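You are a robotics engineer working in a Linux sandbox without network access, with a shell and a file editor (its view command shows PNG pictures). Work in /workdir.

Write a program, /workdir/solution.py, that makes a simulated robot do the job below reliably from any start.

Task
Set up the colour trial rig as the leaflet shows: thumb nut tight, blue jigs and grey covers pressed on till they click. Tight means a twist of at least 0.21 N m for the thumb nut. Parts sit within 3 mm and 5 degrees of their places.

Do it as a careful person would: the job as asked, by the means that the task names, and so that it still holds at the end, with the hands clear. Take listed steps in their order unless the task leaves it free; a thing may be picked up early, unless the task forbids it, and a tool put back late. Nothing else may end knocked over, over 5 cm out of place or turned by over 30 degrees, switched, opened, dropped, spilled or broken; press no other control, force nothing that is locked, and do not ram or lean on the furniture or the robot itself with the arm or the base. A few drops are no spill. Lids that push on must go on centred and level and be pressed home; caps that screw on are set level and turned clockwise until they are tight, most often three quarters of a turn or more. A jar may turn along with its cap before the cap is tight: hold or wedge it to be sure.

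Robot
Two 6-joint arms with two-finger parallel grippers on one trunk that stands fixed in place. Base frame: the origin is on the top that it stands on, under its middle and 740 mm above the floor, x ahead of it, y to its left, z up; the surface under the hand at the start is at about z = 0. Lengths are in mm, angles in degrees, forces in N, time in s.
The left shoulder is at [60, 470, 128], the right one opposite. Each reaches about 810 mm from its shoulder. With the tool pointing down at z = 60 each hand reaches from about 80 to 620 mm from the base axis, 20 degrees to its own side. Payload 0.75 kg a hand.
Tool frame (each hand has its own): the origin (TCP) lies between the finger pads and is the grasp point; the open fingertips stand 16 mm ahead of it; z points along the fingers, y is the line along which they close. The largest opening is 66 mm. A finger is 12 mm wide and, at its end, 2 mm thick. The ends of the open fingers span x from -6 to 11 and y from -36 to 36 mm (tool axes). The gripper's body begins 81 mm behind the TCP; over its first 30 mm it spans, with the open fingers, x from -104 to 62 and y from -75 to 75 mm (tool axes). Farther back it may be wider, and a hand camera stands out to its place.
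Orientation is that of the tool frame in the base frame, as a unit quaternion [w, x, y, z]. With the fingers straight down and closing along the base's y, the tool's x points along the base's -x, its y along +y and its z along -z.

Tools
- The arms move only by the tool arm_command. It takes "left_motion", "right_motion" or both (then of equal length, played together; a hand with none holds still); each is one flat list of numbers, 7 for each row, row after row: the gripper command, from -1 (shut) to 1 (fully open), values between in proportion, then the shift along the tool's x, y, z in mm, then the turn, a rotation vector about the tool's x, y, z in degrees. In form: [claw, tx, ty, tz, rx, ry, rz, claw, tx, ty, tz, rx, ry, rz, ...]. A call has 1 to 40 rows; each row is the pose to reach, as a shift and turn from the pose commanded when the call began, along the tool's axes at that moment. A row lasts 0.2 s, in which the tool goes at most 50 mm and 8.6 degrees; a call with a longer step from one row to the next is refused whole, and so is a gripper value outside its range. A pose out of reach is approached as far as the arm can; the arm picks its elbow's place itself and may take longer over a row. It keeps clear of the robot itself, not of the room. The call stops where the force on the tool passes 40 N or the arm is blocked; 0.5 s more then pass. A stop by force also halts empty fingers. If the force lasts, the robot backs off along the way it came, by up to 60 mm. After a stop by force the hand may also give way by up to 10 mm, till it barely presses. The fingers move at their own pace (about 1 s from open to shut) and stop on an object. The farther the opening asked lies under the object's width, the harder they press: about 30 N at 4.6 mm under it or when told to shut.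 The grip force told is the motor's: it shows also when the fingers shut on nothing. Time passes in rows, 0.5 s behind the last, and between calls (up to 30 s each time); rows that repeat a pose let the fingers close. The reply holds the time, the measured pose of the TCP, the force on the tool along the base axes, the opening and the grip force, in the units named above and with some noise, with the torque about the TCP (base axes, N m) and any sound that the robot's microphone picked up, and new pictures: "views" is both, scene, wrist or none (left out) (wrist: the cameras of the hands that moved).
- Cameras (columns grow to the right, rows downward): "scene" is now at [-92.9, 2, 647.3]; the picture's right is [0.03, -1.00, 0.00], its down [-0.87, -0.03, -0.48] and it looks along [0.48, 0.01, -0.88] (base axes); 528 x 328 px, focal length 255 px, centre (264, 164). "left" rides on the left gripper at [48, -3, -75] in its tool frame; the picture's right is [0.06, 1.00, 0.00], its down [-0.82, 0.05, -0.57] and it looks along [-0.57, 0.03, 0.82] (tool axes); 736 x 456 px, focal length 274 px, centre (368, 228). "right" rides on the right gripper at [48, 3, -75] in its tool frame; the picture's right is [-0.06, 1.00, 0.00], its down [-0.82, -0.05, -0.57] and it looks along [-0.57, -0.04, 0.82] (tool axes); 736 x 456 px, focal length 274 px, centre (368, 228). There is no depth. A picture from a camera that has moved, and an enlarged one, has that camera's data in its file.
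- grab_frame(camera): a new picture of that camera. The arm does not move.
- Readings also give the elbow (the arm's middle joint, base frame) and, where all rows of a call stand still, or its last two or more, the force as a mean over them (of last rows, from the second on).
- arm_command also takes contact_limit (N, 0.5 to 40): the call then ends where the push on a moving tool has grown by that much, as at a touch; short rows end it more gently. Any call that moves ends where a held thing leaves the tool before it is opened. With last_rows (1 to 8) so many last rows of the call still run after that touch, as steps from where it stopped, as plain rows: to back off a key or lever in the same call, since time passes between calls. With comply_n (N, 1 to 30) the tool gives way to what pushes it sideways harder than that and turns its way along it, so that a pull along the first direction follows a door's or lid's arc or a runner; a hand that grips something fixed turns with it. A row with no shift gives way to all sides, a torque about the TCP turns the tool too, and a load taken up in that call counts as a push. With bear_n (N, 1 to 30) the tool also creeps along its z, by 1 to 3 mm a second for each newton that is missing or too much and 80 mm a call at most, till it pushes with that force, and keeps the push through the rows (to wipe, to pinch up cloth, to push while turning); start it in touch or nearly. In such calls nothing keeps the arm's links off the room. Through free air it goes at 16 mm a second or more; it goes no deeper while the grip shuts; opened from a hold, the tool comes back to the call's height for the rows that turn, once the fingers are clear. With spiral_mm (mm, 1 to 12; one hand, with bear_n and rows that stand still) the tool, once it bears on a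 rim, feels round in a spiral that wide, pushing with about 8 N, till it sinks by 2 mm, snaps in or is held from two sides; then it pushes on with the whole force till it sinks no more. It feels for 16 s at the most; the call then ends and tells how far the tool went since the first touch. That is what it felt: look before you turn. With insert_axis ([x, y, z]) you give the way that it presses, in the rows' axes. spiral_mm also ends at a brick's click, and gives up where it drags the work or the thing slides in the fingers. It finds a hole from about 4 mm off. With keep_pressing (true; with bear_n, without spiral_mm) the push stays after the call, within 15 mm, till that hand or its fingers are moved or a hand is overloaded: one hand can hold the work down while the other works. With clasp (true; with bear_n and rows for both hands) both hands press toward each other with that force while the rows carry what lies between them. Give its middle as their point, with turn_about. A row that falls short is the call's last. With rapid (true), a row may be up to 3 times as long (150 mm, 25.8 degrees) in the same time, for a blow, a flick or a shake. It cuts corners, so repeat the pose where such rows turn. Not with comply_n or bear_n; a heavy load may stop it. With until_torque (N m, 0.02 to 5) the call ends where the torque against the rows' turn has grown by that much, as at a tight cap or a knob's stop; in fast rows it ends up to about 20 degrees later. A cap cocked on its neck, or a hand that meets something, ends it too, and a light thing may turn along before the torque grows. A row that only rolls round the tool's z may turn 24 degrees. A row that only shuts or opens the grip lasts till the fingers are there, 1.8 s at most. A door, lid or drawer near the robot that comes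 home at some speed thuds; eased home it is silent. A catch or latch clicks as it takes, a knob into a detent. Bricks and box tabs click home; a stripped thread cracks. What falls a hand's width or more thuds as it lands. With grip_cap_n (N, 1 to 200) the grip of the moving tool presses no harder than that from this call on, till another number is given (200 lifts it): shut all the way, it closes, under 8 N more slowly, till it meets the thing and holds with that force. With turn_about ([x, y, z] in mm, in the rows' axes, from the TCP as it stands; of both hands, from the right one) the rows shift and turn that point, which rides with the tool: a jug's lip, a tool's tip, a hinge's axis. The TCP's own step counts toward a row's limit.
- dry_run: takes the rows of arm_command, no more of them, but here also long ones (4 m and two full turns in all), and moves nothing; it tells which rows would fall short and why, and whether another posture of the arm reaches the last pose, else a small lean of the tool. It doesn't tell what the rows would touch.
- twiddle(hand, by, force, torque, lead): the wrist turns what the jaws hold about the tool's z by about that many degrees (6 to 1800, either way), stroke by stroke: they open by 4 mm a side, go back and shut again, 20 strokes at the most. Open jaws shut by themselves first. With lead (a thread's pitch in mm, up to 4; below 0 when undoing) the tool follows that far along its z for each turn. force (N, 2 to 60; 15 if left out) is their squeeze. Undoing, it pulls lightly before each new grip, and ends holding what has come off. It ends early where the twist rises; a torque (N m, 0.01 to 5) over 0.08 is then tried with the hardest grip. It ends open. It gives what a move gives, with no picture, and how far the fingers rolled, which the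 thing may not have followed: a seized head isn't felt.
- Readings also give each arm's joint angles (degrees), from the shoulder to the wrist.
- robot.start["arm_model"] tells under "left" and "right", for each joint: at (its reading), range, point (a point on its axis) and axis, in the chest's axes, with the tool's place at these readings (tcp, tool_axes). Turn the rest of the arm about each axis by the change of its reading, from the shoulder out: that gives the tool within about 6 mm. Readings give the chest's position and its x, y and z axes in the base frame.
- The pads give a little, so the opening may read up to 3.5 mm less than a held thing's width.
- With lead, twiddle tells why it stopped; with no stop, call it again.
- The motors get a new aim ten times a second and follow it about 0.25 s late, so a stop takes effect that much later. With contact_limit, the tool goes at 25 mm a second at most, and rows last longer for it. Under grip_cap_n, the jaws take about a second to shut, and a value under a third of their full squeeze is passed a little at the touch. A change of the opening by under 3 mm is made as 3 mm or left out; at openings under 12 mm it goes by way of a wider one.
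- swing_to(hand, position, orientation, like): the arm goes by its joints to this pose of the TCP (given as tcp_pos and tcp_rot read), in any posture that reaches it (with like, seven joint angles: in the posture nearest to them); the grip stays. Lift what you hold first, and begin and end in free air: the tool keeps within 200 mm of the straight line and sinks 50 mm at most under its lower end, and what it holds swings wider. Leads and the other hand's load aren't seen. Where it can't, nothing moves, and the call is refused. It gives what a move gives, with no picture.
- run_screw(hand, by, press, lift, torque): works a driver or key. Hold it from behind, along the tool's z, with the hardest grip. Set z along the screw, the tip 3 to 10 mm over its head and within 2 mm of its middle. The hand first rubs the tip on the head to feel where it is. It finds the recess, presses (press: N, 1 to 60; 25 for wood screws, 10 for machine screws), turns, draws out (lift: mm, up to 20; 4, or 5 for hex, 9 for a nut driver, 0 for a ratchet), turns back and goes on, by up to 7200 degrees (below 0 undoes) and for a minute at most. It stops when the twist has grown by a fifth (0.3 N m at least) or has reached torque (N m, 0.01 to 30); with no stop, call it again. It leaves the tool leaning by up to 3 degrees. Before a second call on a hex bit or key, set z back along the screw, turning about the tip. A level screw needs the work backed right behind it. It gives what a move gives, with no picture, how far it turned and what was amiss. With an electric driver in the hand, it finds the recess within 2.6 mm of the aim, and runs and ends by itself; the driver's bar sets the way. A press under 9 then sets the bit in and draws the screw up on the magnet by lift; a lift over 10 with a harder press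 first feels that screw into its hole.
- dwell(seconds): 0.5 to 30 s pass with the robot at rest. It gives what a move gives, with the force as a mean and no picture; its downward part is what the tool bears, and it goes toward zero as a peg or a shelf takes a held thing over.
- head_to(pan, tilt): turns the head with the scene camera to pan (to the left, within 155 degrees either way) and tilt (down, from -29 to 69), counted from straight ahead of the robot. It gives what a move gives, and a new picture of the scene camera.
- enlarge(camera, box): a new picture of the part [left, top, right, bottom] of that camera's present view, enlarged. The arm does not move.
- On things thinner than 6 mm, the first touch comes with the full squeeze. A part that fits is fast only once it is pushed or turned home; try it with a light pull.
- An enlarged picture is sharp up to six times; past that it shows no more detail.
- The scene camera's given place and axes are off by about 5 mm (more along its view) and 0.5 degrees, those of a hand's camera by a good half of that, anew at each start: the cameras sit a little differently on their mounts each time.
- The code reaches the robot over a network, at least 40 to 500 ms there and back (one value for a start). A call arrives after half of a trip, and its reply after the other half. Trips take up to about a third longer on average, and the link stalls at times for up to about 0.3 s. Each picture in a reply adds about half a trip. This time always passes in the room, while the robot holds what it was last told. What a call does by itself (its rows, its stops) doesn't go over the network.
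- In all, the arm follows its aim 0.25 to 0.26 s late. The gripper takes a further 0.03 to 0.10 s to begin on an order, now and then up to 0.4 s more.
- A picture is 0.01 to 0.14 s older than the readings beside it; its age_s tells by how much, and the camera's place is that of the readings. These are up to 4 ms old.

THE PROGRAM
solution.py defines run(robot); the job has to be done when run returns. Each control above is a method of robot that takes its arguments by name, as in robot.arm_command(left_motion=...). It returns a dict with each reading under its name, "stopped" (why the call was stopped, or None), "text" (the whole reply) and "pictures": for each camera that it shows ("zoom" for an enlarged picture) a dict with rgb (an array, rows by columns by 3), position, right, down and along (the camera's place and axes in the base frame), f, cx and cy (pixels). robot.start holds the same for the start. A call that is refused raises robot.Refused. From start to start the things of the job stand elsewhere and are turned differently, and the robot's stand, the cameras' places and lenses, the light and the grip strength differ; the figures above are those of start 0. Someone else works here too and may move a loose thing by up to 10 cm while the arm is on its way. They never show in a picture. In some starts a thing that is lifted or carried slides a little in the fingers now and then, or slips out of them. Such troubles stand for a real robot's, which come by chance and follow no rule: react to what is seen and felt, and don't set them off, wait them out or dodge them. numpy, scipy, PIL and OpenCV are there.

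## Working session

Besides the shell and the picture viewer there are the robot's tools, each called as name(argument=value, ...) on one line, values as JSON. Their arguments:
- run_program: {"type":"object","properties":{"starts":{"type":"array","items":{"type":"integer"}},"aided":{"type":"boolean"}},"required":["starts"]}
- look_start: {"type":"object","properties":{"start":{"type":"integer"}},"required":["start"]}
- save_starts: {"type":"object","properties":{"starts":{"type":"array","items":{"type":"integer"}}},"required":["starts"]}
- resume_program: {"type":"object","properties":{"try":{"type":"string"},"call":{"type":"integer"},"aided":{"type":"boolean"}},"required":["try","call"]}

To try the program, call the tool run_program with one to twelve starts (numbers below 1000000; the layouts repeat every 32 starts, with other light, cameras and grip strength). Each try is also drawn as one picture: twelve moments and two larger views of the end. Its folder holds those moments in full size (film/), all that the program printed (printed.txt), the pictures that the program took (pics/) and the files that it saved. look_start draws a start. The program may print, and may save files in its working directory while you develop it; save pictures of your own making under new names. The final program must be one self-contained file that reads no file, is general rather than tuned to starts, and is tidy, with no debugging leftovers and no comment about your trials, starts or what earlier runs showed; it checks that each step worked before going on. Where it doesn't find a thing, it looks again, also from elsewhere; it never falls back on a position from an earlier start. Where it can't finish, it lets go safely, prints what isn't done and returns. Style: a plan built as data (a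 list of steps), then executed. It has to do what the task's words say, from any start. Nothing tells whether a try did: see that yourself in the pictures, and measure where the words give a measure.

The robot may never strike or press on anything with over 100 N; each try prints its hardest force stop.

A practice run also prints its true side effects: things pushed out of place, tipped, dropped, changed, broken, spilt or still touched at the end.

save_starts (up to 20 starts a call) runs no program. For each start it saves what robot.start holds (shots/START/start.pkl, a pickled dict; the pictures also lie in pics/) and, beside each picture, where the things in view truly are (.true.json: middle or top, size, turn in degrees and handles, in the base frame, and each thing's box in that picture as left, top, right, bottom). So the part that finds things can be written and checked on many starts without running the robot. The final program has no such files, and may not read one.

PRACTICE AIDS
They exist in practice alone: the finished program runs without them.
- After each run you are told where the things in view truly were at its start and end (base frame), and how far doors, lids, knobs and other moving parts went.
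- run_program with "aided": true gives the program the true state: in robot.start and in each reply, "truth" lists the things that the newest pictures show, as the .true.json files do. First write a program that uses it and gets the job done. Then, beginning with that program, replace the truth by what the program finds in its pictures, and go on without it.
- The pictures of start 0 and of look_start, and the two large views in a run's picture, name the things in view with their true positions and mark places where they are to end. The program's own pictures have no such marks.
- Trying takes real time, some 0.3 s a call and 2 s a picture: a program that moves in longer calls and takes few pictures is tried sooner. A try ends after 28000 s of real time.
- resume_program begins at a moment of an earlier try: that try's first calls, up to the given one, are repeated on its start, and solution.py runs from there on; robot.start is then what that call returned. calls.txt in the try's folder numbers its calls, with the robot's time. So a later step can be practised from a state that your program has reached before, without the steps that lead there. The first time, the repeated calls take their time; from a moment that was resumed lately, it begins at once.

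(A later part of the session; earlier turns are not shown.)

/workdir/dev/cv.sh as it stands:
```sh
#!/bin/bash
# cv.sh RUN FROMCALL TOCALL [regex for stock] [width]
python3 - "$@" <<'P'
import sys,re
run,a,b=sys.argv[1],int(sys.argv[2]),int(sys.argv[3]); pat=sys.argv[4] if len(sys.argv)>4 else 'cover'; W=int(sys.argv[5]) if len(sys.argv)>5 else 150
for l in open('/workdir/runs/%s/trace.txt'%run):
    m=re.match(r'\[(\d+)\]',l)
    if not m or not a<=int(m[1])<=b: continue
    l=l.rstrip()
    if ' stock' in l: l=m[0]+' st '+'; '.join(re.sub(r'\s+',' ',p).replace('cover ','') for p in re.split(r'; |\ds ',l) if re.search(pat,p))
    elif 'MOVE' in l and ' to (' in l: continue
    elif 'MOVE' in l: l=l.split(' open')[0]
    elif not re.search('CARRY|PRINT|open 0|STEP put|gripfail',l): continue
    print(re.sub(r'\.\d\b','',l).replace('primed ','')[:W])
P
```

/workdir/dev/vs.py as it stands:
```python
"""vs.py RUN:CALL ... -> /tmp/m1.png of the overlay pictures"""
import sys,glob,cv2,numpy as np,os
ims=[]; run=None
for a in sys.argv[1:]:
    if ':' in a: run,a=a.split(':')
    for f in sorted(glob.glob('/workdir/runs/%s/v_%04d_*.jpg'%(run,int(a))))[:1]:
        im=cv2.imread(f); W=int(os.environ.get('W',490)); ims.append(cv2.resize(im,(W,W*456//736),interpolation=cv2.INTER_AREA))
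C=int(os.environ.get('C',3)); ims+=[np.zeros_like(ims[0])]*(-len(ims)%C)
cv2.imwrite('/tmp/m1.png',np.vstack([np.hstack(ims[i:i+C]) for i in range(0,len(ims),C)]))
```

run_program(starts=[129,131,133,138,141,145], aided=true)

```text
start 129: the program ran to its end; ended at 3604 s after 1303 calls; force stops 7, the hardest at 57 N; side effects: tt cone2 on the floor; picture: runs/041_start129/film.png
truly, at the start (base frame, mm): drive wheel middle [174.0, 94.0, 12.0], turned 66.0 degrees; spray shield middle [371.0, 257.0, 10.0], turned -13.0 degrees; wheel spindle middle [189.0, 417.0, 41.0], turned 73.0 degrees; drip cone middle [493.0, 71.0, 10.0], turned 10.0 degrees; wheel spindle middle [168.0, 296.0, 41.0], turned -95.0 degrees; drip cone middle [311.0, -317.0, 10.0], turned -45.0 degrees; wheel spindle middle [463.0, 425.0, 41.0], turned -96.0 degrees; drip cone middle [223.0, -73.0, 10.0], turned -78.0 degrees; wheel spindle middle [642.0, 338.0, 41.0], turned -105.0 degrees; drip cone middle [144.0, -311.0, 10.0], turned 108.0 degrees; thumb nut middle [500.0, -62.0, 8.0], turned -51.0 degrees; trial jig middle [506.0, -385.0, 8.0], turned -86.0 degrees; primed cover middle [256.0, -426.0, 12.0], turned -41.0 degrees; trial jig middle [282.0, -154.0, 8.0], turned -161.0 degrees; primed cover middle [346.0, -444.0, 12.0], turned -136.0 degrees; trial jig middle [569.0, -308.0, 8.0], turned -64.0 degrees
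truly, at the end (base frame, mm): spray shield middle [339.0, 20.0, 65.0], turned -91.0 degrees; wheel spindle middle [381.0, 63.0, 71.0], turned 12.0 degrees; drip cone middle [382.0, -23.0, 68.0], turned 62.0 degrees; wheel spindle middle [381.0, -23.0, 71.0], turned -74.0 degrees; drip cone middle [381.0, 63.0, 68.0], turned -59.0 degrees; wheel spindle middle [296.0, 63.0, 71.0], turned -82.0 degrees; wheel spindle middle [296.0, -22.0, 71.0], turned -46.0 degrees; drip cone middle [296.0, 63.0, 68.0], turned -103.0 degrees; thumb nut middle [338.0, 20.0, 82.0], turned 177.0 degrees; trial jig middle [506.0, -385.0, 8.0], turned -86.0 degrees; primed cover middle [256.0, -426.0, 12.0], turned -41.0 degrees; trial jig middle [282.0, -154.0, 8.0], turned -161.0 degrees; primed cover middle [346.0, -444.0, 12.0], turned -136.0 degrees; trial jig middle [569.0, -308.0, 8.0], turned -64.0 degrees; primed cover middle [333.0, -211.0, 12.0], turned 11.0 degrees; trial jig middle [449.0, -187.0, 14.0], turned -120.0 degrees
Could not put on the drive wheel: injected drop.
Could not put on the far left spindle: injected drop.
Could not put on the far left spindle: the left arm stopped: out of reach.
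Could not put on the near left spindle: injected drop.
Not done: put on the near right cone; put on the far left jig; turn the far left jig; pres

start 131: the program ran to its end; ended at 3535 s after 1482 calls; force stops 1, the hardest at 40 N; side effects: none; picture: runs/041_start131/film.png
truly, at the start (base frame, mm): drive wheel middle [149.0, 48.0, 12.0], turned -6.0 degrees; spray shield middle [433.0, 231.0, 10.0], turned -84.0 degrees; wheel spindle middle [254.0, 278.0, 41.0], turned 25.0 degrees; drip cone middle [238.0, 177.0, 10.0], turned 5.0 degrees; wheel spindle middle [336.0, 374.0, 41.0], turned 82.0 degrees; drip cone middle [465.0, -66.0, 10.0], turned -171.0 degrees; wheel spindle middle [546.0, 421.0, 41.0], turned -58.0 degrees; drip cone middle [473.0, 18.0, 10.0], turned 76.0 degrees; wheel spindle middle [462.0, 425.0, 41.0], turned 68.0 degrees; drip cone middle [152.0, -56.0, 10.0], turned -60.0 degrees; thumb nut middle [60.0, 85.0, 8.0], turned -102.0 degrees; trial jig middle [507.0, -310.0, 14.0], turned 69.0 degrees; primed cover middle [306.0, -137.0, 12.0], turned -98.0 degrees; trial jig middle [475.0, -147.0, 18.0], turned -82.0 degrees; primed cover middle [247.0, -477.0, 12.0], turned 71.0 degrees; trial jig middle [444.0, -363.0, 13.0], turned -37.0 degrees
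truly, at the end (base frame, mm): drive wheel middle [338.0, 20.0, 42.0], turned 73.0 degrees; spray shield middle [338.0, 20.0, 65.0], turned -180.0 degrees; drip cone middle [296.0, -23.0, 68.0], turned -91.0 degrees; drip cone middle [380.0, -23.0, 68.0], turned 124.0 degrees; wheel spindle middle [380.0, -23.0, 71.0], turned 128.0 degrees; drip cone middle [296.0, 63.0, 68.0], turned 46.0 degrees; wheel spindle middle [295.0, -23.0, 71.0], turned -39.0 degrees; thumb nut middle [338.0, 20.0, 82.0], turned -97.0 degrees; trial jig middle [380.0, -23.0, 130.0], turned -90.0 degrees; primed cover middle [296.0, 62.0, 168.0], turned 89.0 degrees; trial jig middle [295.0, -23.0, 130.0], turned -90.0 degrees; primed cover middle [380.0, -23.0, 168.0], turned 89.0 degrees; trial jig middle [381.0, 62.0, 130.0], turned -90.0 degrees; primed cover middle [381.0, 62.0, 168.0], turned 91.0 degrees; trial jig middle [296.0, 62.0, 130.0], turned -90.0 degrees; primed cover middle [295.0, -23.0, 168.0], turned 90.0 degrees
Could not put on the drive wheel: injected drop.
Could not put on the far left spindle: injected drop.
Could not put on the near left spindle: injected drop.
Could not put on the far right spindle: injected drop.
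The rig is set up.

start 133: the program ran to its end; ended at 2711 s after 1162 calls; force stops 0; side effects: none; picture: runs/041_start133/film.png
truly, at the start (base frame, mm): drive wheel middle [344.0, 115.0, 12.0], turned -124.0 degrees; spray shield middle [481.0, 294.0, 10.0], turned 2.0 degrees; wheel spindle middle [174.0, -18.0, 41.0], turned -16.0 degrees; drip cone middle [471.0, -31.0, 10.0], turned 37.0 degrees; wheel spindle middle [166.0, 172.0, 41.0], turned 115.0 degrees; drip cone middle [405.0, -212.0, 10.0], turned 11.0 degrees; wheel spindle middle [325.0, 283.0, 41.0], turned -133.0 degrees; drip cone middle [103.0, -62.0, 10.0], turned 48.0 degrees; wheel spindle middle [478.0, 55.0, 41.0], turned -10.0 degrees; drip cone middle [216.0, -105.0, 10.0], turned 88.0 degrees; thumb nut middle [350.0, 199.0, 8.0], turned 150.0 degrees; trial jig middle [579.0, -343.0, 8.0], turned -89.0 degrees; primed cover middle [83.0, -207.0, 12.0], turned 152.0 degrees; trial jig middle [413.0, -157.0, 8.0], turned 90.0 degrees; primed cover middle [478.0, -457.0, 12.0], turned 120.0 degrees; trial jig middle [302.0, -258.0, 8.0], turned 77.0 degrees
truly, at the end (base frame, mm): spray shield middle [339.0, -31.0, 65.0], turned 1.0 degrees; drip cone middle [296.0, -72.0, 68.0], turned 82.0 degrees; wheel spindle middle [381.0, 12.0, 71.0], turned 161.0 degrees; drip cone middle [380.0, -72.0, 68.0], turned 10.0 degrees; wheel spindle middle [296.0, -72.0, 71.0], turned 169.0 degrees; drip cone middle [381.0, 12.0, 68.0], turned 78.0 degrees; wheel spindle middle [380.0, -72.0, 71.0], turned -26.0 degrees; drip cone middle [295.0, 12.0, 68.0], turned 110.0 degrees; thumb nut middle [338.0, -30.0, 82.0], turned 38.0 degrees; trial jig middle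 [295.0, 12.0, 130.0], turned -89.0 degrees; primed cover middle [295.0, 12.0, 168.0], turned -89.0 degrees; trial jig middle [380.0, -72.0, 130.0], turned -90.0 degrees; primed cover middle [380.0, -72.0, 168.0], turned -90.0 degrees; trial jig middle [381.0, 12.0, 130.0], turned -91.0 degrees; primed cover middle [381.0, 12.0, 168.0], turned -91.0 degrees; trial jig middle [296.0, -72.0, 130.0], turned -89.0 degrees
Could not put on the drive wheel: injected drop.
Could not put on the far left spindle: injected drop.
Could not put on the spray shield: injected drop.
Could not put on the thumb nut: injected drop.
The rig is set up.

start 138: the program ran to its end; ended at 2456 s after 1341 calls; force stops 0; side effects: none; picture: runs/041_start138/film.png
truly, at the start (base frame, mm): drive wheel middle [109.0, -62.0, 12.0], turned -112.0 degrees; spray shield middle [445.0, 146.0, 10.0], turned -93.0 degrees; wheel spindle middle [120.0, 333.0, 41.0], turned -115.0 degrees; drip cone middle [502.0, -114.0, 10.0], turned -71.0 degrees; wheel spindle middle [287.0, 92.0, 41.0], turned -179.0 degrees; drip cone middle [157.0, -165.0, 10.0], turned -154.0 degrees; wheel spindle middle [349.0, 312.0, 41.0], turned 6.0 degrees; drip cone middle [362.0, -335.0, 10.0], turned 89.0 degrees; wheel spindle middle [583.0, 235.0, 41.0], turned -164.0 degrees; drip cone middle [254.0, -233.0, 10.0], turned 52.0 degrees; thumb nut middle [482.0, -14.0, 8.0], turned 23.0 degrees; trial jig middle [243.0, -479.0, 8.0], turned 32.0 degrees; primed cover middle [212.0, -60.0, 12.0], turned 128.0 degrees; trial jig middle [522.0, -538.0, 8.0], turned 118.0 degrees; primed cover middle [208.0, -561.0, 12.0], turned 75.0 degrees; trial jig middle [575.0, -402.0, 8.0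], turned -112.0 degrees
truly, at the end (base frame, mm): drive wheel middle [338.0, -80.0, 42.0], turned -168.0 degrees; spray shield middle [338.0, -81.0, 65.0], turned 0.0 degrees; wheel spindle middle [380.0, -122.0, 71.0], turned 151.0 degrees; drip cone middle [296.0, -122.0, 68.0], turned -121.0 degrees; wheel spindle middle [381.0, -37.0, 71.0], turned 164.0 degrees; drip cone middle [380.0, -37.0, 68.0], turned -168.0 degrees; wheel spindle middle [295.0, -38.0, 71.0], turned -21.0 degrees; drip cone middle [296.0, -37.0, 68.0], turned 150.0 degrees; wheel spindle middle [295.0, -123.0, 71.0], turned -108.0 degrees; drip cone middle [381.0, -122.0, 68.0], turned 31.0 degrees; thumb nut middle [338.0, -80.0, 82.0], turned 11.0 degrees; trial jig middle [295.0, -38.0, 130.0], turned -90.0 degrees; primed cover middle [380.0, -122.0, 168.0], turned 91.0 degrees; trial jig middle [380.0, -122.0, 130.0], turned -90.0 degrees; primed cover middle [295.0, -38.0, 168.0], turned 90.0 degrees; trial jig middle [295.0, -123.0, 130.0], turned -90.0 degrees
Could not put on the drive wheel: injected drop.
Could not put on the far left spindle: injected drop.
Could not put on the near left spindle: injected drop.
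Could not put on the far right spindle: injected drop.
The rig is set up.

start 141: the program ran to its end; ended at 2135 s after 1134 calls; force stops 0; side effects: none; picture: runs/041_start141/film.png
truly, at the start (base frame, mm): drive wheel middle [171.0, 37.0, 12.0], turned 88.0 degrees; spray shield middle [419.0, 138.0, 10.0], turned 83.0 degrees; wheel spindle middle [285.0, 201.0, 41.0], turned 89.0 degrees; drip cone middle [487.0, -117.0, 10.0], turned 54.0 degrees; wheel spindle middle [303.0, 280.0, 41.0], turned -26.0 degrees; drip cone middle [502.0, -199.0, 10.0], turned -148.0 degrees; wheel spindle middle [104.0, 217.0, 41.0], turned 157.0 degrees; drip cone middle [183.0, -208.0, 10.0], turned 132.0 degrees; wheel spindle middle [490.0, -10.0, 41.0], turned -118.0 degrees; drip cone middle [376.0, -567.0, 10.0], turned -132.0 degrees; thumb nut middle [442.0, 335.0, 8.0], turned -16.0 degrees; trial jig middle [247.0, -204.0, 8.0], turned 35.0 degrees; primed cover middle [182.0, -65.0, 12.0], turned -87.0 degrees; trial jig middle [243.0, -518.0, 8.0], turned -140.0 degrees; primed cover middle [367.0, -364.0, 12.0], turned -105.0 degrees; trial jig middle [570.0, -391.0, 8.0], turned 113.0 degrees
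truly, at the end (base frame, mm): spray shield middle [339.0, -80.0, 65.0], turned -90.0 degrees; wheel spindle middle [296.0, -123.0, 71.0], turned -88.0 degrees; drip cone middle [381.0, -122.0, 68.0], turned 53.0 degrees; wheel spindle middle [381.0, -37.0, 71.0], turned -52.0 degrees; drip cone middle [296.0, -122.0, 68.0], turned -151.0 degrees; wheel spindle middle [296.0, -38.0, 71.0], turned 138.0 degrees; drip cone middle [296.0, -38.0, 68.0], turned 162.0 degrees; wheel spindle middle [381.0, -122.0, 71.0], turned -116.0 degrees; drip cone middle [380.0, -37.0, 68.0], turned -56.0 degrees; thumb nut middle [338.0, -80.0, 82.0], turned -89.0 degrees; trial jig middle [381.0, -37.0, 130.0], turned -90.0 degrees; primed cover middle [381.0, -37.0, 168.0], turned 90.0 degrees; trial jig middle [296.0, -123.0, 130.0], turned -90.0 degrees; primed cover middle [381.0, -122.0, 168.0], turned -90.0 degrees; trial jig middle [381.0, -122.0, 130.0], turned -91.0 degrees; primed cover middle [296.0, -38.0, 168.0], turned 91.0 degrees
Could not put on the drive wheel: injected drop.
Could not put on the far left spindle: injected drop.
Could not put on the near left spindle: injected drop.
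Could not put on the near right spindle: injected drop.
The rig is set up.

start 145: the program ran to its end; ended at 2645 s after 1230 calls; force stops 0; side effects: none; picture: runs/041_start145/film.png
truly, at the start (base frame, mm): drive wheel middle [86.0, 108.0, 12.0], turned -87.0 degrees; spray shield middle [382.0, 254.0, 10.0], turned -98.0 degrees; wheel spindle middle [236.0, 293.0, 41.0], turned 89.0 degrees; drip cone middle [311.0, -271.0, 10.0], turned -44.0 degrees; wheel spindle middle [178.0, 191.0, 41.0], turned -4.0 degrees; drip cone middle [417.0, -97.0, 10.0], turned 124.0 degrees; wheel spindle middle [514.0, 399.0, 41.0], turned 61.0 degrees; drip cone middle [76.0, -315.0, 10.0], turned -16.0 degrees; wheel spindle middle [388.0, 428.0, 41.0], turned 180.0 degrees; drip cone middle [188.0, -383.0, 10.0], turned 152.0 degrees; thumb nut middle [447.0, -14.0, 8.0], turned 61.0 degrees; trial jig middle [269.0, -119.0, 11.0], turned 111.0 degrees; primed cover middle [564.0, -324.0, 12.0], turned 4.0 degrees; trial jig middle [467.0, -242.0, 13.0], turned -9.0 degrees; primed cover middle [138.0, -100.0, 12.0], turned -139.0 degrees; trial jig middle [542.0, -423.0, 8.0], turned -172.0 degrees
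truly, at the end (base frame, mm): spray shield middle [288.0, 20.0, 65.0], turned 180.0 degrees; wheel spindle middle [246.0, -22.0, 71.0], turned 74.0 degrees; drip cone middle [246.0, 62.0, 68.0], turned -64.0 degrees; wheel spindle middle [330.0, -22.0, 71.0], turned -21.0 degrees; drip cone middle [330.0, -23.0, 68.0], turned -150.0 degrees; drip cone middle [246.0, -22.0, 68.0], turned 50.0 degrees; thumb nut middle [288.0, 20.0, 82.0], turned 57.0 degrees; trial jig middle [246.0, 63.0, 130.0], turned -90.0 degrees; primed cover middle [246.0, -22.0, 168.0], turned -90.0 degrees; trial jig middle [246.0, -22.0, 130.0], turned -90.0 degrees; primed cover middle [330.0, -22.0, 168.0], turned 89.0 degrees; trial jig middle [330.0, -22.0, 130.0], turned -91.0 degrees; primed cover middle [330.0, 63.0, 168.0], turned -91.0 degrees; trial jig middle [330.0, 63.0, 130.0], turned -91.0 degrees; primed cover middle [246.0, 63.0, 168.0], turned 90.0 degrees; side plate middle [227.0, 505.0, 22.0], turned -90.0 degrees
Could not put on the drive wheel: injected drop.
Could not put on the far left spindle: injected drop.
Could not put on the near left spindle: injected drop.
Could not put on the near right spindle: injected drop.
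The rig is set up.
```

```bash
cd /workdir; grep -E "PRINT|INJECT|TROUBLE.*force|!! .*force" runs/041_start129/trace.txt | cut -c1-230 | tail -42; grep -E "!! .*force|TROUBLE.*force" runs/041_start131/trace.txt | cut -c1-250
```

```text
[62] INJECT drive wheel (168.7 92.9 80.6 | tilt 0.4 yaw -75.3)
[64] PRINT Could not put on the drive wheel: injected drop.
[113] INJECT wheel spindle (346.5 82.8 122.5 | tilt 0.6 yaw -47.9)
[115] PRINT Could not put on the far left spindle: injected drop.
[138] PRINT Could not put on the far left spindle: the left arm stopped: out of reach.
[183] INJECT wheel spindle (463.9 418.7 37.6 | tilt 0.3 yaw -45.0)
[185] PRINT Could not put on the near left spindle: injected drop.
[235] INJECT wheel spindle (543.6 215.8 204.7 | tilt 1.1 yaw -40.0)
[237] PRINT Could not put on the far right spindle: injected drop.
[303] INJECT wheel spindle (418.9 185.5 159.9 | tilt 103.9 yaw 148.2)
[305] PRINT Could not put on the near right spindle: injected drop.
[392] INJECT spray shield (379.9 163.8 140.5 | tilt 0.4 yaw -99.4)
[394] PRINT Could not put on the spray shield: injected drop.
[492] INJECT thumb nut (439.5 19.8 105.1 | tilt 0.1 yaw 59.6)
[494] PRINT Could not put on the thumb nut: injected drop.
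[644] INJECT drip cone (235.7 -66.6 134.9 | tilt 1.0 yaw -17.4)
[646] PRINT Could not put on the far left cone: injected drop.
[817]    !! arm_command stopped in row 2 (left hand): the force on the tool passed its limit at 51 N (the readings are from after the stop); the commanded pose is now the measured one {'stopped in row 2 (left hand)': 'the force on
[817] TROUBLE the left arm stopped: stopped in row 2 (left hand): the force on the tool passed its limit at 51 N (the readings are from after the stop); the commanded pose is now the measured one @ [('settle', 821), ('glide', 792)
[817] PRINT Could not put on the near right cone: the left arm stopped: stopped in row 2 (left hand): the force on the tool passed its limit at 51 N (the readings are from after the stop); the commanded pose is now the measured on
[840]    !! arm_command stopped in row 6 (left hand): the force on the tool passed its limit at 43 N (the readings are from after the stop); the commanded pose is now the measured one {'stopped in row 6 (left hand)': 'the force on
[840] TROUBLE the left arm stopped: stopped in row 6 (left hand): the force on the tool passed its limit at 43 N (the readings are from after the stop); the commanded pose is now the measured one @ [('close_in', 1897), ('glide', 7
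[840] PRINT Could not put on the near right cone: the left arm stopped: stopped in row 6 (left hand): the force on the tool passed its limit at 43 N (the readings are from after the stop); the commanded pose is now the measured on
[902] PRINT Could not put on the near right cone: no drip cone is to be seen.
[967]    !! arm_command stopped in row 1 (left hand): the force on the tool passed its limit at 48 N (the readings are from after the stop); the commanded pose is now the measured one {'stopped in row 1 (left hand)': 'the force on
[967] TROUBLE the left arm stopped: stopped in row 1 (left hand): the force on the tool passed its limit at 48 N (the readings are from after the stop); the commanded pose is now the measured one @ [('carry_out', 1966), ('grip', 1
[967] PRINT Could not put on the near right cone: the left arm stopped: stopped in row 1 (left hand): the force on the tool passed its limit at 48 N (the readings are from after the stop); the commanded pose is now the measured on
[1077]    !! arm_command stopped in row 3 (left hand): the force on the tool passed its limit at 49 N (the readings are from after the stop); the commanded pose is now the measured one {'stopped in row 3 (left hand)': 'the force o
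[1077] TROUBLE the left arm stopped: stopped in row 3 (left hand): the force on the tool passed its limit at 49 N (the readings are from after the stop); the commanded pose is now the measured one @ [('settle', 821), ('glide', 792
[1077] PRINT Could not put on the near right cone: the left arm stopped: stopped in row 3 (left hand): the force on the tool passed its limit at 49 N (the readings are from after the stop); the commanded pose is now the measured o
[1192]    !! arm_command stopped in row 3 (left hand): the force on the tool passed its limit at 57 N (the readings are from after the stop); the commanded pose is now the measured one {'stopped in row 3 (left hand)': 'the force o
[1192] TROUBLE the left arm stopped: stopped in row 3 (left hand): the force on the tool passed its limit at 57 N (the readings are from after the stop); the commanded pose is now the measured one @ [('close_in', 1897), ('glide', 
[1192] PRINT Could not put on the near right cone: the left arm stopped: stopped in row 3 (left hand): the force on the tool passed its limit at 57 N (the readings are from after the stop); the commanded pose is now the measured o
[1262]    !! arm_command stopped in row 2 (left hand): the force on the tool passed its limit at 42 N (the readings are from after the stop); the commanded pose is now the measured one {'stopped in row 2 (left hand)': 'the force o
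[1262] TROUBLE the left arm stopped: stopped in row 2 (left hand): the force on the tool passed its limit at 42 N (the readings are from after the stop); the commanded pose is now the measured one @ [('settle', 821), ('glide', 792
[1262] PRINT Could not put on the near right cone: the left arm stopped: stopped in row 2 (left hand): the force on the tool passed its limit at 42 N (the readings are from after the stop); the commanded pose is now the measured o
[1287]    !! arm_command stopped in row 1 (left hand): the force on the tool passed its limit at 55 N (the readings are from after the stop); the commanded pose is now the measured one {'stopped in row 1 (left hand)': 'the force o
[1287] TROUBLE the left arm stopped: stopped in row 1 (left hand): the force on the tool passed its limit at 55 N (the readings are from after the stop); the commanded pose is now the measured one @ [('carry_out', 1966), ('grip', 
[1287] PRINT Could not put on the near right cone: the left arm stopped: stopped in row 1 (left hand): the force on the tool passed its limit at 55 N (the readings are from after the stop); the commanded pose is now the measured o
[1303] PRINT Not done: put on the near right cone; put on the far left jig; turn the far left jig; press home the far left jig; straighten the far left jig; put on the near left jig; turn the near left jig; press home the near lef
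[1347]    !! arm_command stopped in row 3 (right hand): the force on the tool passed its limit at 40 N (the readings are from after the stop); the commanded pose is now the measured one {'stopped in row 3 (right hand)': 'the force on the tool passed 
```

```bash
cd /workdir && ls && wc -l src/*.py && diff -rq src /tmp/src_041; bash dev/cv.sh 041_start129 780 1300 cone | head -80
```

```text
dev
pics
runs
shots
solution.py
src
start0
    99 src/a_geometry.py
   108 src/b_shapes.py
   196 src/c_parts.py
   186 src/d_vision.py
   257 src/e_arm.py
    84 src/f_calibration.py
   299 src/g_planning.py
   320 src/h_survey.py
   260 src/i_cell.py
   259 src/j_skills.py
   287 src/k_assembly.py
   102 src/l_plan.py
  2457 total
[784] st 
[786] st 
[789] st 
[792] st 
[794] st 
[796] st 
[798] st 
[800] st 
[803] st 
[805] st 
[807] st 
[809] st cone 0.61 [293 615 16] t103 NEW
[809] CARRY drip cone left grasp 19 (302 614 18 | tilt 102 yaw 128) to (271 306 3 | tilt 12 yaw -30)
[811] st cone 0.00 [293 615 16] t103 d0
[811] CARRY drip cone left grasp 9 (302 614 18 | tilt 102 yaw -52) to (273 187 7 | tilt 22 yaw 180)
[813] st cone 0.61 [294 617 17] t101 d2
[817] PRINT Could not put on the near right cone: the left arm stopped: stopped in row 2 (left hand): the force on the tool passed its limit at 51 N (
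[833] st cone 0.00 [294 617 17] t101 d0
[833] STEP put_on near right cone cpu 381
[833] CARRY drip cone left grasp 20 (303 617 18 | tilt 100 yaw 1) to (270 187 0 | tilt 0 yaw 180)
[835] st cone 0.66 [292 616 16] t116 d2
[835] CARRY drip cone left grasp 9 (301 615 20 | tilt 115 yaw -0) to (273 187 7 | tilt 22 yaw 180)
[837] st cone 0.62 [294 615 16] t116 d1
[840] PRINT Could not put on the near right cone: the left arm stopped: stopped in row 6 (left hand): the force on the tool passed its limit at 43 N (
[856] st cone 0.64 [287 608 16] t116 d9
[856] STEP put_on near right cone cpu 391
[858] st cone 0.00 [287 608 16] t116 d0
[860] st  GONE drip cone
[860] st 
[874] st 
[876] st 
[879] st 
[882] st 
[884] st 
[886] st 
[888] st 
[890] st 
[893] st 
[895] st 
[897] st 
[899] st 
[902] st 
[902] PRINT Could not put on the near right cone: no drip cone is to be seen.
[918] st 
[918] STEP put_on near right cone cpu 437
[931] st 
[933] st 
[936] st 
[939] st 
[941] st 
[943] st 
[945] st 
[947] st 
[950] st 
[952] st 
[954] st 
[956] st cone 0.62 [293 615 16] t102 NEW
[956] CARRY drip cone left grasp 17 (303 614 18 | tilt 102 yaw -179) to (170 125 3 | tilt 12 yaw -90)
[958] st cone 0.00 [293 615 16] t102 d0
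[958] CARRY drip cone left grasp 12 (303 614 18 | tilt 102 yaw -179) to (278 192 18 | tilt 108 yaw -150)
[960] st cone 0.67 [292 615 19] t99 d2
[967] PRINT Could not put on the near right cone: the left arm stopped: stopped in row 1 (left hand): the force on the tool passed its limit at 48 N (
[983] st cone 0.00 [292 615 19] t99 d0
[983] STEP put_on near right cone cpu 498
[983] CARRY drip cone left grasp 20 (301 614 20 | tilt 99 yaw -59) to (270 187 0 | tilt 0 yaw 180)
[985] st cone 0.00 [292 615 19] t99 d0
[985] CARRY drip cone left grasp 17 (301 614 20 | tilt 99 yaw 104) to (170 125 3 | tilt 12 yaw -90)
[987] st cone 0.00 [292 615 19] t99 d0
[1001] st 
[1003] st 
[1006] st 
[1009] st 
[1011] st 
[1013] st 
[1015] st 
[1017] st 
[1020] st 
[1022] st 
[1024] st 
[1026] st cone 0.64 [293 615 16] t103 NEW
```

```bash
cd /workdir && python3 dev/vs.py 041_start129:809 041_start129:813 041_start129:835 041_start129:960; cat src/h_survey.py
```

```text
# --------------------------------------------------------------------------
# Finding things: a picture is laid flat on the table and matched by colour
# --------------------------------------------------------------------------

CELL = 2.0
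GRID = np.stack(np.meshgrid(np.arange(-60, 780, CELL), np.arange(-900, 760, CELL), [0.0], indexing="ij"), -1)[:, :, 0]
BENCH = (GRID[..., 1] > -740) & (GRID[..., 1] < 560)
FAR_EDGE = 196  # of the table, from the foot of the leaflet
BLACK, ORANGE = (-3, -0.55, 0, 0.35, 0, 0.22), (-1.2, 0.6, 0.2, 0.9, -0.25, 0.45)
PALETTE = {  # ranges of brightness, red over green and blue over green, counted from the table's
    "table": [(-0.9, 0.45, -0.06, 0.035, -0.06, 0.04)],
    "base": [(-1.2, -0.25, -0.2, -0.025, 0.06, 0.24)],
    "paper": [(-0.25, 0.8, 0.07, 0.17, -0.02, 0.075)],
    "white": [(0, 0.8, 0.07, 0.32, -0.02, 0.07)],
    "steel": [(-0.55, 0.8, 0.035, 0.15, 0.025, 0.12)],
    "cover": [(-0.7, 0.7, 0, 0.17, 0.085, 0.2), (-1.1, -0.3, -0.06, 0.17, 0.065, 0.2)],
    "red": [(-1.8, 0.2, 0.8, 2.2, -0.1, 0.35)],
    "yellow": [(-1.6, 0.4, 0.12, 0.55, -2, -0.3)],
    "brass": [(-1.8, -0.2, 0.12, 0.55, -1.3, -0.2), (0.05, 1.2, 0.03, 0.5, -1, -0.08)],
    "jig": [(-1.2, 0.4, -0.3, 0.3, 0.24, 0.7), ORANGE],
    "stem": [BLACK, ORANGE],
    "black": [BLACK],
}
ZOOM = 4
TILES = [[132 * i, 41 + 82 * j, 132 * i + 132, 123 + 82 * j] for j in range(3) for i in range(4)]


def stitched(overview, tiles):
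    """One sharp picture from an overview and enlarged parts of it, in the overview's colours."""
    rgb = cv2.resize(overview["rgb"], None, fx=ZOOM, fy=ZOOM, interpolation=cv2.INTER_CUBIC)
    for (left, top, right, bottom), tile in zip(TILES, tiles):
        coarse = overview["rgb"][top:bottom, left:right].astype(np.float32)
        small = cv2.resize(tile["rgb"], coarse.shape[1::-1], interpolation=cv2.INTER_AREA).astype(np.float32)
        ratio = (cv2.GaussianBlur(coarse, (0, 0), 9) + 8) / (cv2.GaussianBlur(small, (0, 0), 9) + 8)
        size = ((right - left) * ZOOM, (bottom - top) * ZOOM)
        sharp = (cv2.resize(tile["rgb"], size, interpolation=cv2.INTER_AREA) + 8.0) * cv2.resize(ratio, size) - 8
        rgb[top * ZOOM:bottom * ZOOM, left * ZOOM:right * ZOOM] = np.clip(sharp, 0, 255)
    return dict(overview, rgb=rgb, **{key: overview[key] * ZOOM for key in ("f", "cx", "cy")})


def grown(mask, mm):
    size = 2 * int(round(mm / CELL)) + 1
    return cv2.dilate(mask.astype(np.uint8), cv2.getStructuringElement(cv2.MORPH_ELLIPSE, (size, size))) > 0


def window(image, corner, size):
    """A part of a map, with zeros where it reaches over the map's edge."""
    out = np.zeros(size, np.float32)
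    low, high = np.clip(corner, 0, image.shape), np.clip(corner + size, 0, image.shape)
    if np.all(high > low):
        a, b = low - corner, high - corner
        out[a[0]:b[0], a[1]:b[1]] = image[low[0]:high[0], low[1]:high[1]]
    return out


class Ground:
    """What a loose thing may lie on: the table, the top of the base, or the shield once it is in place."""

    def __init__(self, things):
        plates = [t for t in things if t.kind is BASE or (t.kind is SHIELD and t.seat)]
        self.plates = [(inv(t.T), t.shape.solids[0].high[0], apply(t.T, t.shape.solids[0].high)[2]) for t in plates]

    def under(self, points, margin):
        """The height of the ground under each point; the plates count as wider by the margin."""
        return np.max([top * (np.abs(apply(back, points)[..., :2]).max(-1) < half + margin)
                       for back, half, top in self.plates] or [np.zeros(np.shape(points)[:-1])], 0)

    def depth(self, points):
        """How far the deepest of some points lies in the ground."""
        return (self.under(points, -3) - points[:, 2]).max()

    def along(self, eye, seed, height):
        """Where on the ground a thing can lie whose middle, of that height, shows in front of a point of the table."""
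        spots = [seed + (eye - seed) * (level + height) / eye[2] - height * UP for level in [0] + [p[2] for p in self.plates]]
        return [spot for spot in spots if self.under(spot, -10) - 1 < spot[2] < self.under(spot, 5) + 1]


class Overhead:
    """A view laid flat on the table: where each material's colour shows, and what is accounted for."""

    def __init__(self, view, known=()):
        self.view, self.ground = view, Ground(known)
        pixels = view.project(GRID)
        self.edge = next((t.T[0, 3] + FAR_EDGE for t in known if t.kind is LEAFLET), 730)
        self.open = view.shows(pixels) & (view.depth(GRID) > 20) & (GRID[..., 0] < self.edge - 4)
        for shape, T in view.screens:
            self.open &= ~grown(self.painted(shape, T) > 0, 6)
        colours = view.sample(colour_of(view.rgb), pixels)
        bare = self.open & BENCH & (GRID[..., 0] > 60)
        for thing in known:
            bare &= self.painted(thing.shape, thing.T) == 0
        colours -= self.table_colour(colours[bare if bare.any() else BENCH])
        self.maps = {tag: np.any([cv2.inRange(colours, r[::2], r[1::2]) for r in ranges], 0) & self.open
                     for tag, ranges in PALETTE.items()}
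        self.odd = self.open & ~self.maps["table"]
        for thing in known:
            self.account_for(thing)

    @staticmethod
    def table_colour(colours):
        """The commonest greenish colour."""
        colours = colours[::max(len(colours) // 3000, 1)]
        green = colours[colours[:, 1] <= np.percentile(colours[:, 1], 70)]
        crowd = cKDTree(green[:, 1:]).query_ball_point(green[:, 1:], 0.02, return_length=True)
        return np.median(green[np.abs(green[:, 1:] - green[crowd.argmax(), 1:]).max(1) < 0.04], 0)

    def cast(self, points):
        """The map cells (row, column) on which points show."""
        eye = self.view.eye
        flat = eye[:2] + (points[..., :2] - eye[:2]) * eye[2] / np.maximum(eye[2] - points[..., 2:], 0.12 * eye[2])
        return (flat - GRID[0, 0, :2]) / CELL

    def painted(self, shape, T, corner=(0, 0), size=GRID.shape[:2]):
        """For each cell the number of the shape's solid that shows there, or 0."""
        image = np.zeros(size, np.uint8)
        eye = apply(inv(T), self.view.eye)
        for k in np.argsort([-np.linalg.norm(s.centre - eye) for s in shape.solids]):
            cells = (self.cast(apply(T, shape.solids[k].points)) - corner)[:, ::-1]
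            hull = cv2.convexHull(cells.astype(np.float32))[:, 0]
            hull -= 0.45 * unit(hull - hull.mean(0))
            cv2.fillConvexPoly(image, np.rint(hull * 16).astype(np.int32), int(k) + 1, shift=4)
        return image

    def account_for(self, thing):
        """Takes a thing's own colours off the maps; what lies on top of it stays."""
        image, tags = self.painted(thing.shape, thing.T), [s.tag for s in thing.shape.solids]
        near = grown(image > 0, 4)
        own = np.zeros_like(near)
        for tag in set(tags):
            own |= self.maps[tag] & grown(np.isin(image, 1 + np.flatnonzero(np.array(tags) == tag)), 4)
        own = near & grown(own, 2) if thing.kind is not LEAFLET else near
        self.maps = {tag: image & ~own for tag, image in self.maps.items()}
        self.odd &= ~own

    def evidence(self, kind):
        """For each of a kind's materials, and for its surroundings, what each cell says for or against it."""
        against = -0.4 * self.odd - self.maps["table"]
        layers = {s.tag: np.where(self.maps[s.tag], 1, against / (2 if s.tag == "steel" else 1)) for s in kind.shape.solids}
        layers["around"] = -0.7 * self.maps[kind.colour]
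        layers["decides"] = self.odd | self.maps["table"]
        return {name: layer.astype(np.float32) for name, layer in layers.items()}

    def match(self, kind, T, reach, evidence):
        """Slides a thing over the map by up to reach. Returns the best score (1 at most) and pose."""
        cells = np.clip(self.cast(apply(T, kind.shape.points)), -20, np.array(GRID.shape[:2]) + 20)
        corner = np.floor(cells.min(0)).astype(int) - 5
        size, slack = np.ceil(cells.max(0)).astype(int) + 6 - corner, int(reach / CELL)
        image, tags = self.painted(kind.shape, T, corner, size), np.array([""] + [s.tag for s in kind.shape.solids])

        def total(name, mask):
            return cv2.matchTemplate(window(evidence[name], corner - slack, size + 2 * slack),
                                     mask.astype(np.float32), cv2.TM_CCORR)

        scores = sum(total(tag, (tags == tag)[image]) for tag in set(tags[1:]))
        scores += total("around", grown(image > 0, 8) & ~grown(image > 0, 2))
        scores /= 0.7 * total("decides", image > 0) + 0.3 * np.count_nonzero(image) + 1
        best = np.unravel_index(scores.argmax(), scores.shape)
        eye, middle = self.view.eye, apply(T, kind.shape.centre)
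        return scores[best], shift(*(np.array(best) - slack) * CELL * (1 - middle[2] / eye[2])) @ T

    def refutes(self, thing):
        """Whether the view shows that a thing is not at its place."""
        image = self.painted(thing.shape, thing.T) > 0
        return np.count_nonzero(image & self.maps["table"]) > 0.25 * np.count_nonzero(image)

    def seeds(self, kind, region):
        """Points of the table on which the kind's colour shows."""
        spread = kind.shape.radius / 4 / CELL
        density = cv2.GaussianBlur((self.maps[kind.colour] & region).astype(np.float32), (0, 0), spread)
        peaks = (density == ndimage.maximum_filter(density, int(2 * spread) * 2 + 1)) & (density > 0.12)
        chosen = []
        for point in GRID[peaks][np.argsort(-density[peaks])][:400]:
            if all(np.linalg.norm(point - other) > 0.6 * kind.shape.radius for other in chosen):
                chosen.append(point)
        return chosen[:30]

    def guesses(self, kind, region, tilts):
        """Likely poses of things of a kind, as (score, pose): a few for each seed and way of lying."""
        evidence, eye, radius, found = self.evidence(kind), self.view.eye, kind.shape.radius, []

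        def best(T, yaws, reach):
            middle = apply(T, kind.shape.centre)
            return max((self.match(kind, about(middle, rz(yaw)) @ T, reach, evidence) for yaw in yaws),
                       key=lambda option: option[0])

        lies = [(tilt, toppled(tilt, kind.shape)) for tilt in tilts]
        starts = [(tilt, shift(*spot) @ T) for seed in self.seeds(kind, region) for tilt, T in lies
                  for spot in self.ground.along(eye, seed, apply(T, kind.shape.centre)[2])]
        for tilt, T in starts:
            step, period = 2.5 if kind in FIXTURES else 15, 360 / (1 if tilt % 180 else len(kind.turns))
            yaws = np.arange(-10, 11, step) if kind in FIXTURES else np.arange(0, period, step)
            score, T = best(T, yaws, 0.7 * radius + 8)
            for turn in (0, 180) if kind is COVER and tilt else (0,):
                T = about(apply(T, kind.shape.centre), rz(turn)) @ T
                for _ in range(4 if kind in FIXTURES else 2):
                    score, T = best(T, (0, -step / 3, step / 3) if len(yaws) > 1 else (0,), radius / 6 + 2)
                if score > 0.2 and not any(np.all(np.abs(to_twist(inv(T) @ other)) < 4) for _, other in found):
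                    found.append((score, T))
        return found

    def clutter(self, things):
        """Points on whatever else may stand on the table, as high as its outline in the picture allows."""
        beyond = (GRID[..., 0] > self.edge - 20) | ~self.view.shows(self.view.project(GRID))
        odd = self.odd & ~self.maps["yellow"] & ~beyond
        for thing in things:
            odd &= ~grown(self.painted(thing.shape, thing.T) > 0, 24)
        odd = cv2.morphologyEx(odd.astype(np.uint8), cv2.MORPH_OPEN, np.ones((3, 3), np.uint8))
        points, columns = GRID[::3, ::3][odd[::3, ::3] > 0], []
        odd = np.pad(grown(odd, 4) | beyond, 1, constant_values=True)
        for height in range(0, 270, 8):
            cells = np.rint(self.cast(points + height * UP)).astype(int) + 1
            points = points[odd[tuple(np.clip(cells, 0, np.array(odd.shape) - 1).T)]]
            columns.append(points + (height + 4) * UP)
        return np.vstack(columns)


FLAT, LOOSE = (5, 5, 0.5, 0.4, 0.4, 8), (6, 6, 5, 7, 7, 8)


def nearer(shape, T, eye, height):
    """The pose drawn toward the eye, till it lies so much higher."""
    way = eye - apply(T, shape.centre)
    return shift(*way * height / way[2]) @ T


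def lifted(shape, T, eye, ground, supports):
    """The pose drawn toward the eye till the shape no longer sinks into the ground or other things."""
    for height in range(0, 90, 2):
        there = nearer(shape, T, eye, height)
        points = apply(there, shape.cloud[::4])
        if ground.depth(points) < 1.5 and all(other.gap(apply(inv(place), points), 0) > -3.6 for other, place in supports):
            return there
    return T


def fitted(kind, T, view, things):
    """Fits a guess to the picture's edges: as it would lie on the ground, or else leaning, perhaps on other things."""
    shape, middle, ground = kind.shape, apply(T, kind.shape.centre), Ground(things)
    reach = int(np.clip(7 * view.f / np.linalg.norm(middle - view.eye), 7, 16))
    reaches = (reach, int(0.7 * reach), 5, 4, 3, 3)
    near = [(t.shape, t.T) for t in things if np.linalg.norm(t.middle - middle) < t.shape.radius + shape.radius + 60]

    def alone(T):
        return all(other.gap(apply(inv(place) @ T, shape.cloud), 9) > 8 for other, place in near)

    def grounded(found):
        """Nothing lies in the ground, and what floats over it has to be borne by something."""
        depth = ground.depth(apply(found.T, shape.cloud))
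        found.support *= 0 if depth > 3 else 0.8 if depth < -3 and alone(found.T) else 1
        found.T = nearer(shape, found.T, view.eye, max(depth, 0))
        return found

    def leaning(T):
        for _ in range(2):
            found = fit(shape, lifted(shape, T, view.eye, ground, near), view, LOOSE, reaches, near)
            T = found.T
        return grounded(found)

    if kind in FIXTURES:
        return fit(shape, T, view, FLAT, reaches, near)
    if alone(T) and angle_between(T[2, :3], kind.levelled(T)[2, :3]) < 3.5:
        T = kind.levelled(T)
    best = fit(shape, T, view, FLAT, reaches, near)
    if best.support < 0.75:
        best = max(best, fit(shape, slid(shape, T, view, 9, near), view, FLAT, reaches, near), key=lambda f: f.support)
    best, steady = grounded(best), kind.is_usual(T) or (shape.round and kind.lie(T) == 180)
    if best.support > 0.93 or (steady and alone(T)):
        return best
    options = [leaning(T)]
    if max(best.support, options[0].support) < 0.65 and steady:
        options += [leaning(slid(shape, about(middle, rz(way) @ rx(20) @ rz(-way)) @ T, view, 12, near))
                    for way in range(0, 360, 45)]
    other = max(options, key=lambda found: found.support * min(found.count / best.count, 1) if best.count else 0)
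    return other if other.support > best.support + 0.04 else best


class Guess:
    """A pose that a thing may have. It counts as rated once it is fitted beside all the things found so far."""

    def __init__(self, kind, T, merit, expected=False):
        self.kind, self.T, self.merit, self.expected = kind, T, merit, expected
        self.rated, self.edges = None, 0.0

    def distance(self, other):
        centre = self.kind.shape.centre
        return np.linalg.norm(apply(self.T, centre) - apply(other.T, centre)) if other.kind is self.kind else np.inf

    def rate(self, flat, evidence, things):
        """Shiny things take on the table's colour, so for one that is expected a clear outline is enough."""
        kind, self.merit, self.rated = self.kind, 0.0, len(things)
        if self.expected or flat.match(kind, self.T, 8, evidence)[0] > 0.2:
            found = fitted(kind, self.T, flat.view, things)
            score = flat.match(kind, found.T, 2, evidence)[0]
            score = max(score, 0.45) if self.expected and found.support * min(found.count / 50, 1) > 0.7 else score
            if score > 0.2:
                self.merit = 0.4 * score + 0.6 * found.support - (0 if self.expected or kind.is_usual(found.T) else 0.04)
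                self.T, self.edges = found.T, found.count * (found.support - 0.6)


def find(flat, wanted, known, region=BENCH, upset=(), hints=()):
    """Finds up to wanted[kind] things beside the known ones; hints are things that are expected.
    Only kinds in upset may lie in unusual ways; of two good readings of one, that with more edges for it wins."""
    guesses = [Guess(thing.kind, thing.T, 2, True) for thing in hints]
    guesses += [Guess(kind, T, 0.5 + score / 2) for kind in wanted if wanted[kind]
                for score, T in flat.guesses(kind, region, kind.tilts if kind in upset else kind.usual)]
    evidence, found = functools.lru_cache(None)(lambda kind, count: flat.evidence(kind)), []
    while True:
        guesses = [g for g in guesses if g.merit >= (0.5 if g.kind in FIXTURES else 0.6)
                   and sum(t.kind is g.kind for t in found) < wanted[g.kind] and all(g.distance(t) > 14 for t in found)]
        if not guesses:
            return found
        first = max(guesses, key=lambda g: g.merit)
        rivals = [g for g in guesses if g.kind in upset and g.distance(first) < 14 and g.merit > first.merit - 0.1]
        stale = next((g for g in [first] + rivals if g.rated != len(known + found)), None)
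        if stale:
            stale.rate(flat, evidence(stale.kind, len(found)), known + found)
        else:
            best = max([first] + rivals, key=lambda g: g.edges)
            found.append(Thing(best.kind, best.T, best.merit))
            flat.account_for(found[-1])
```

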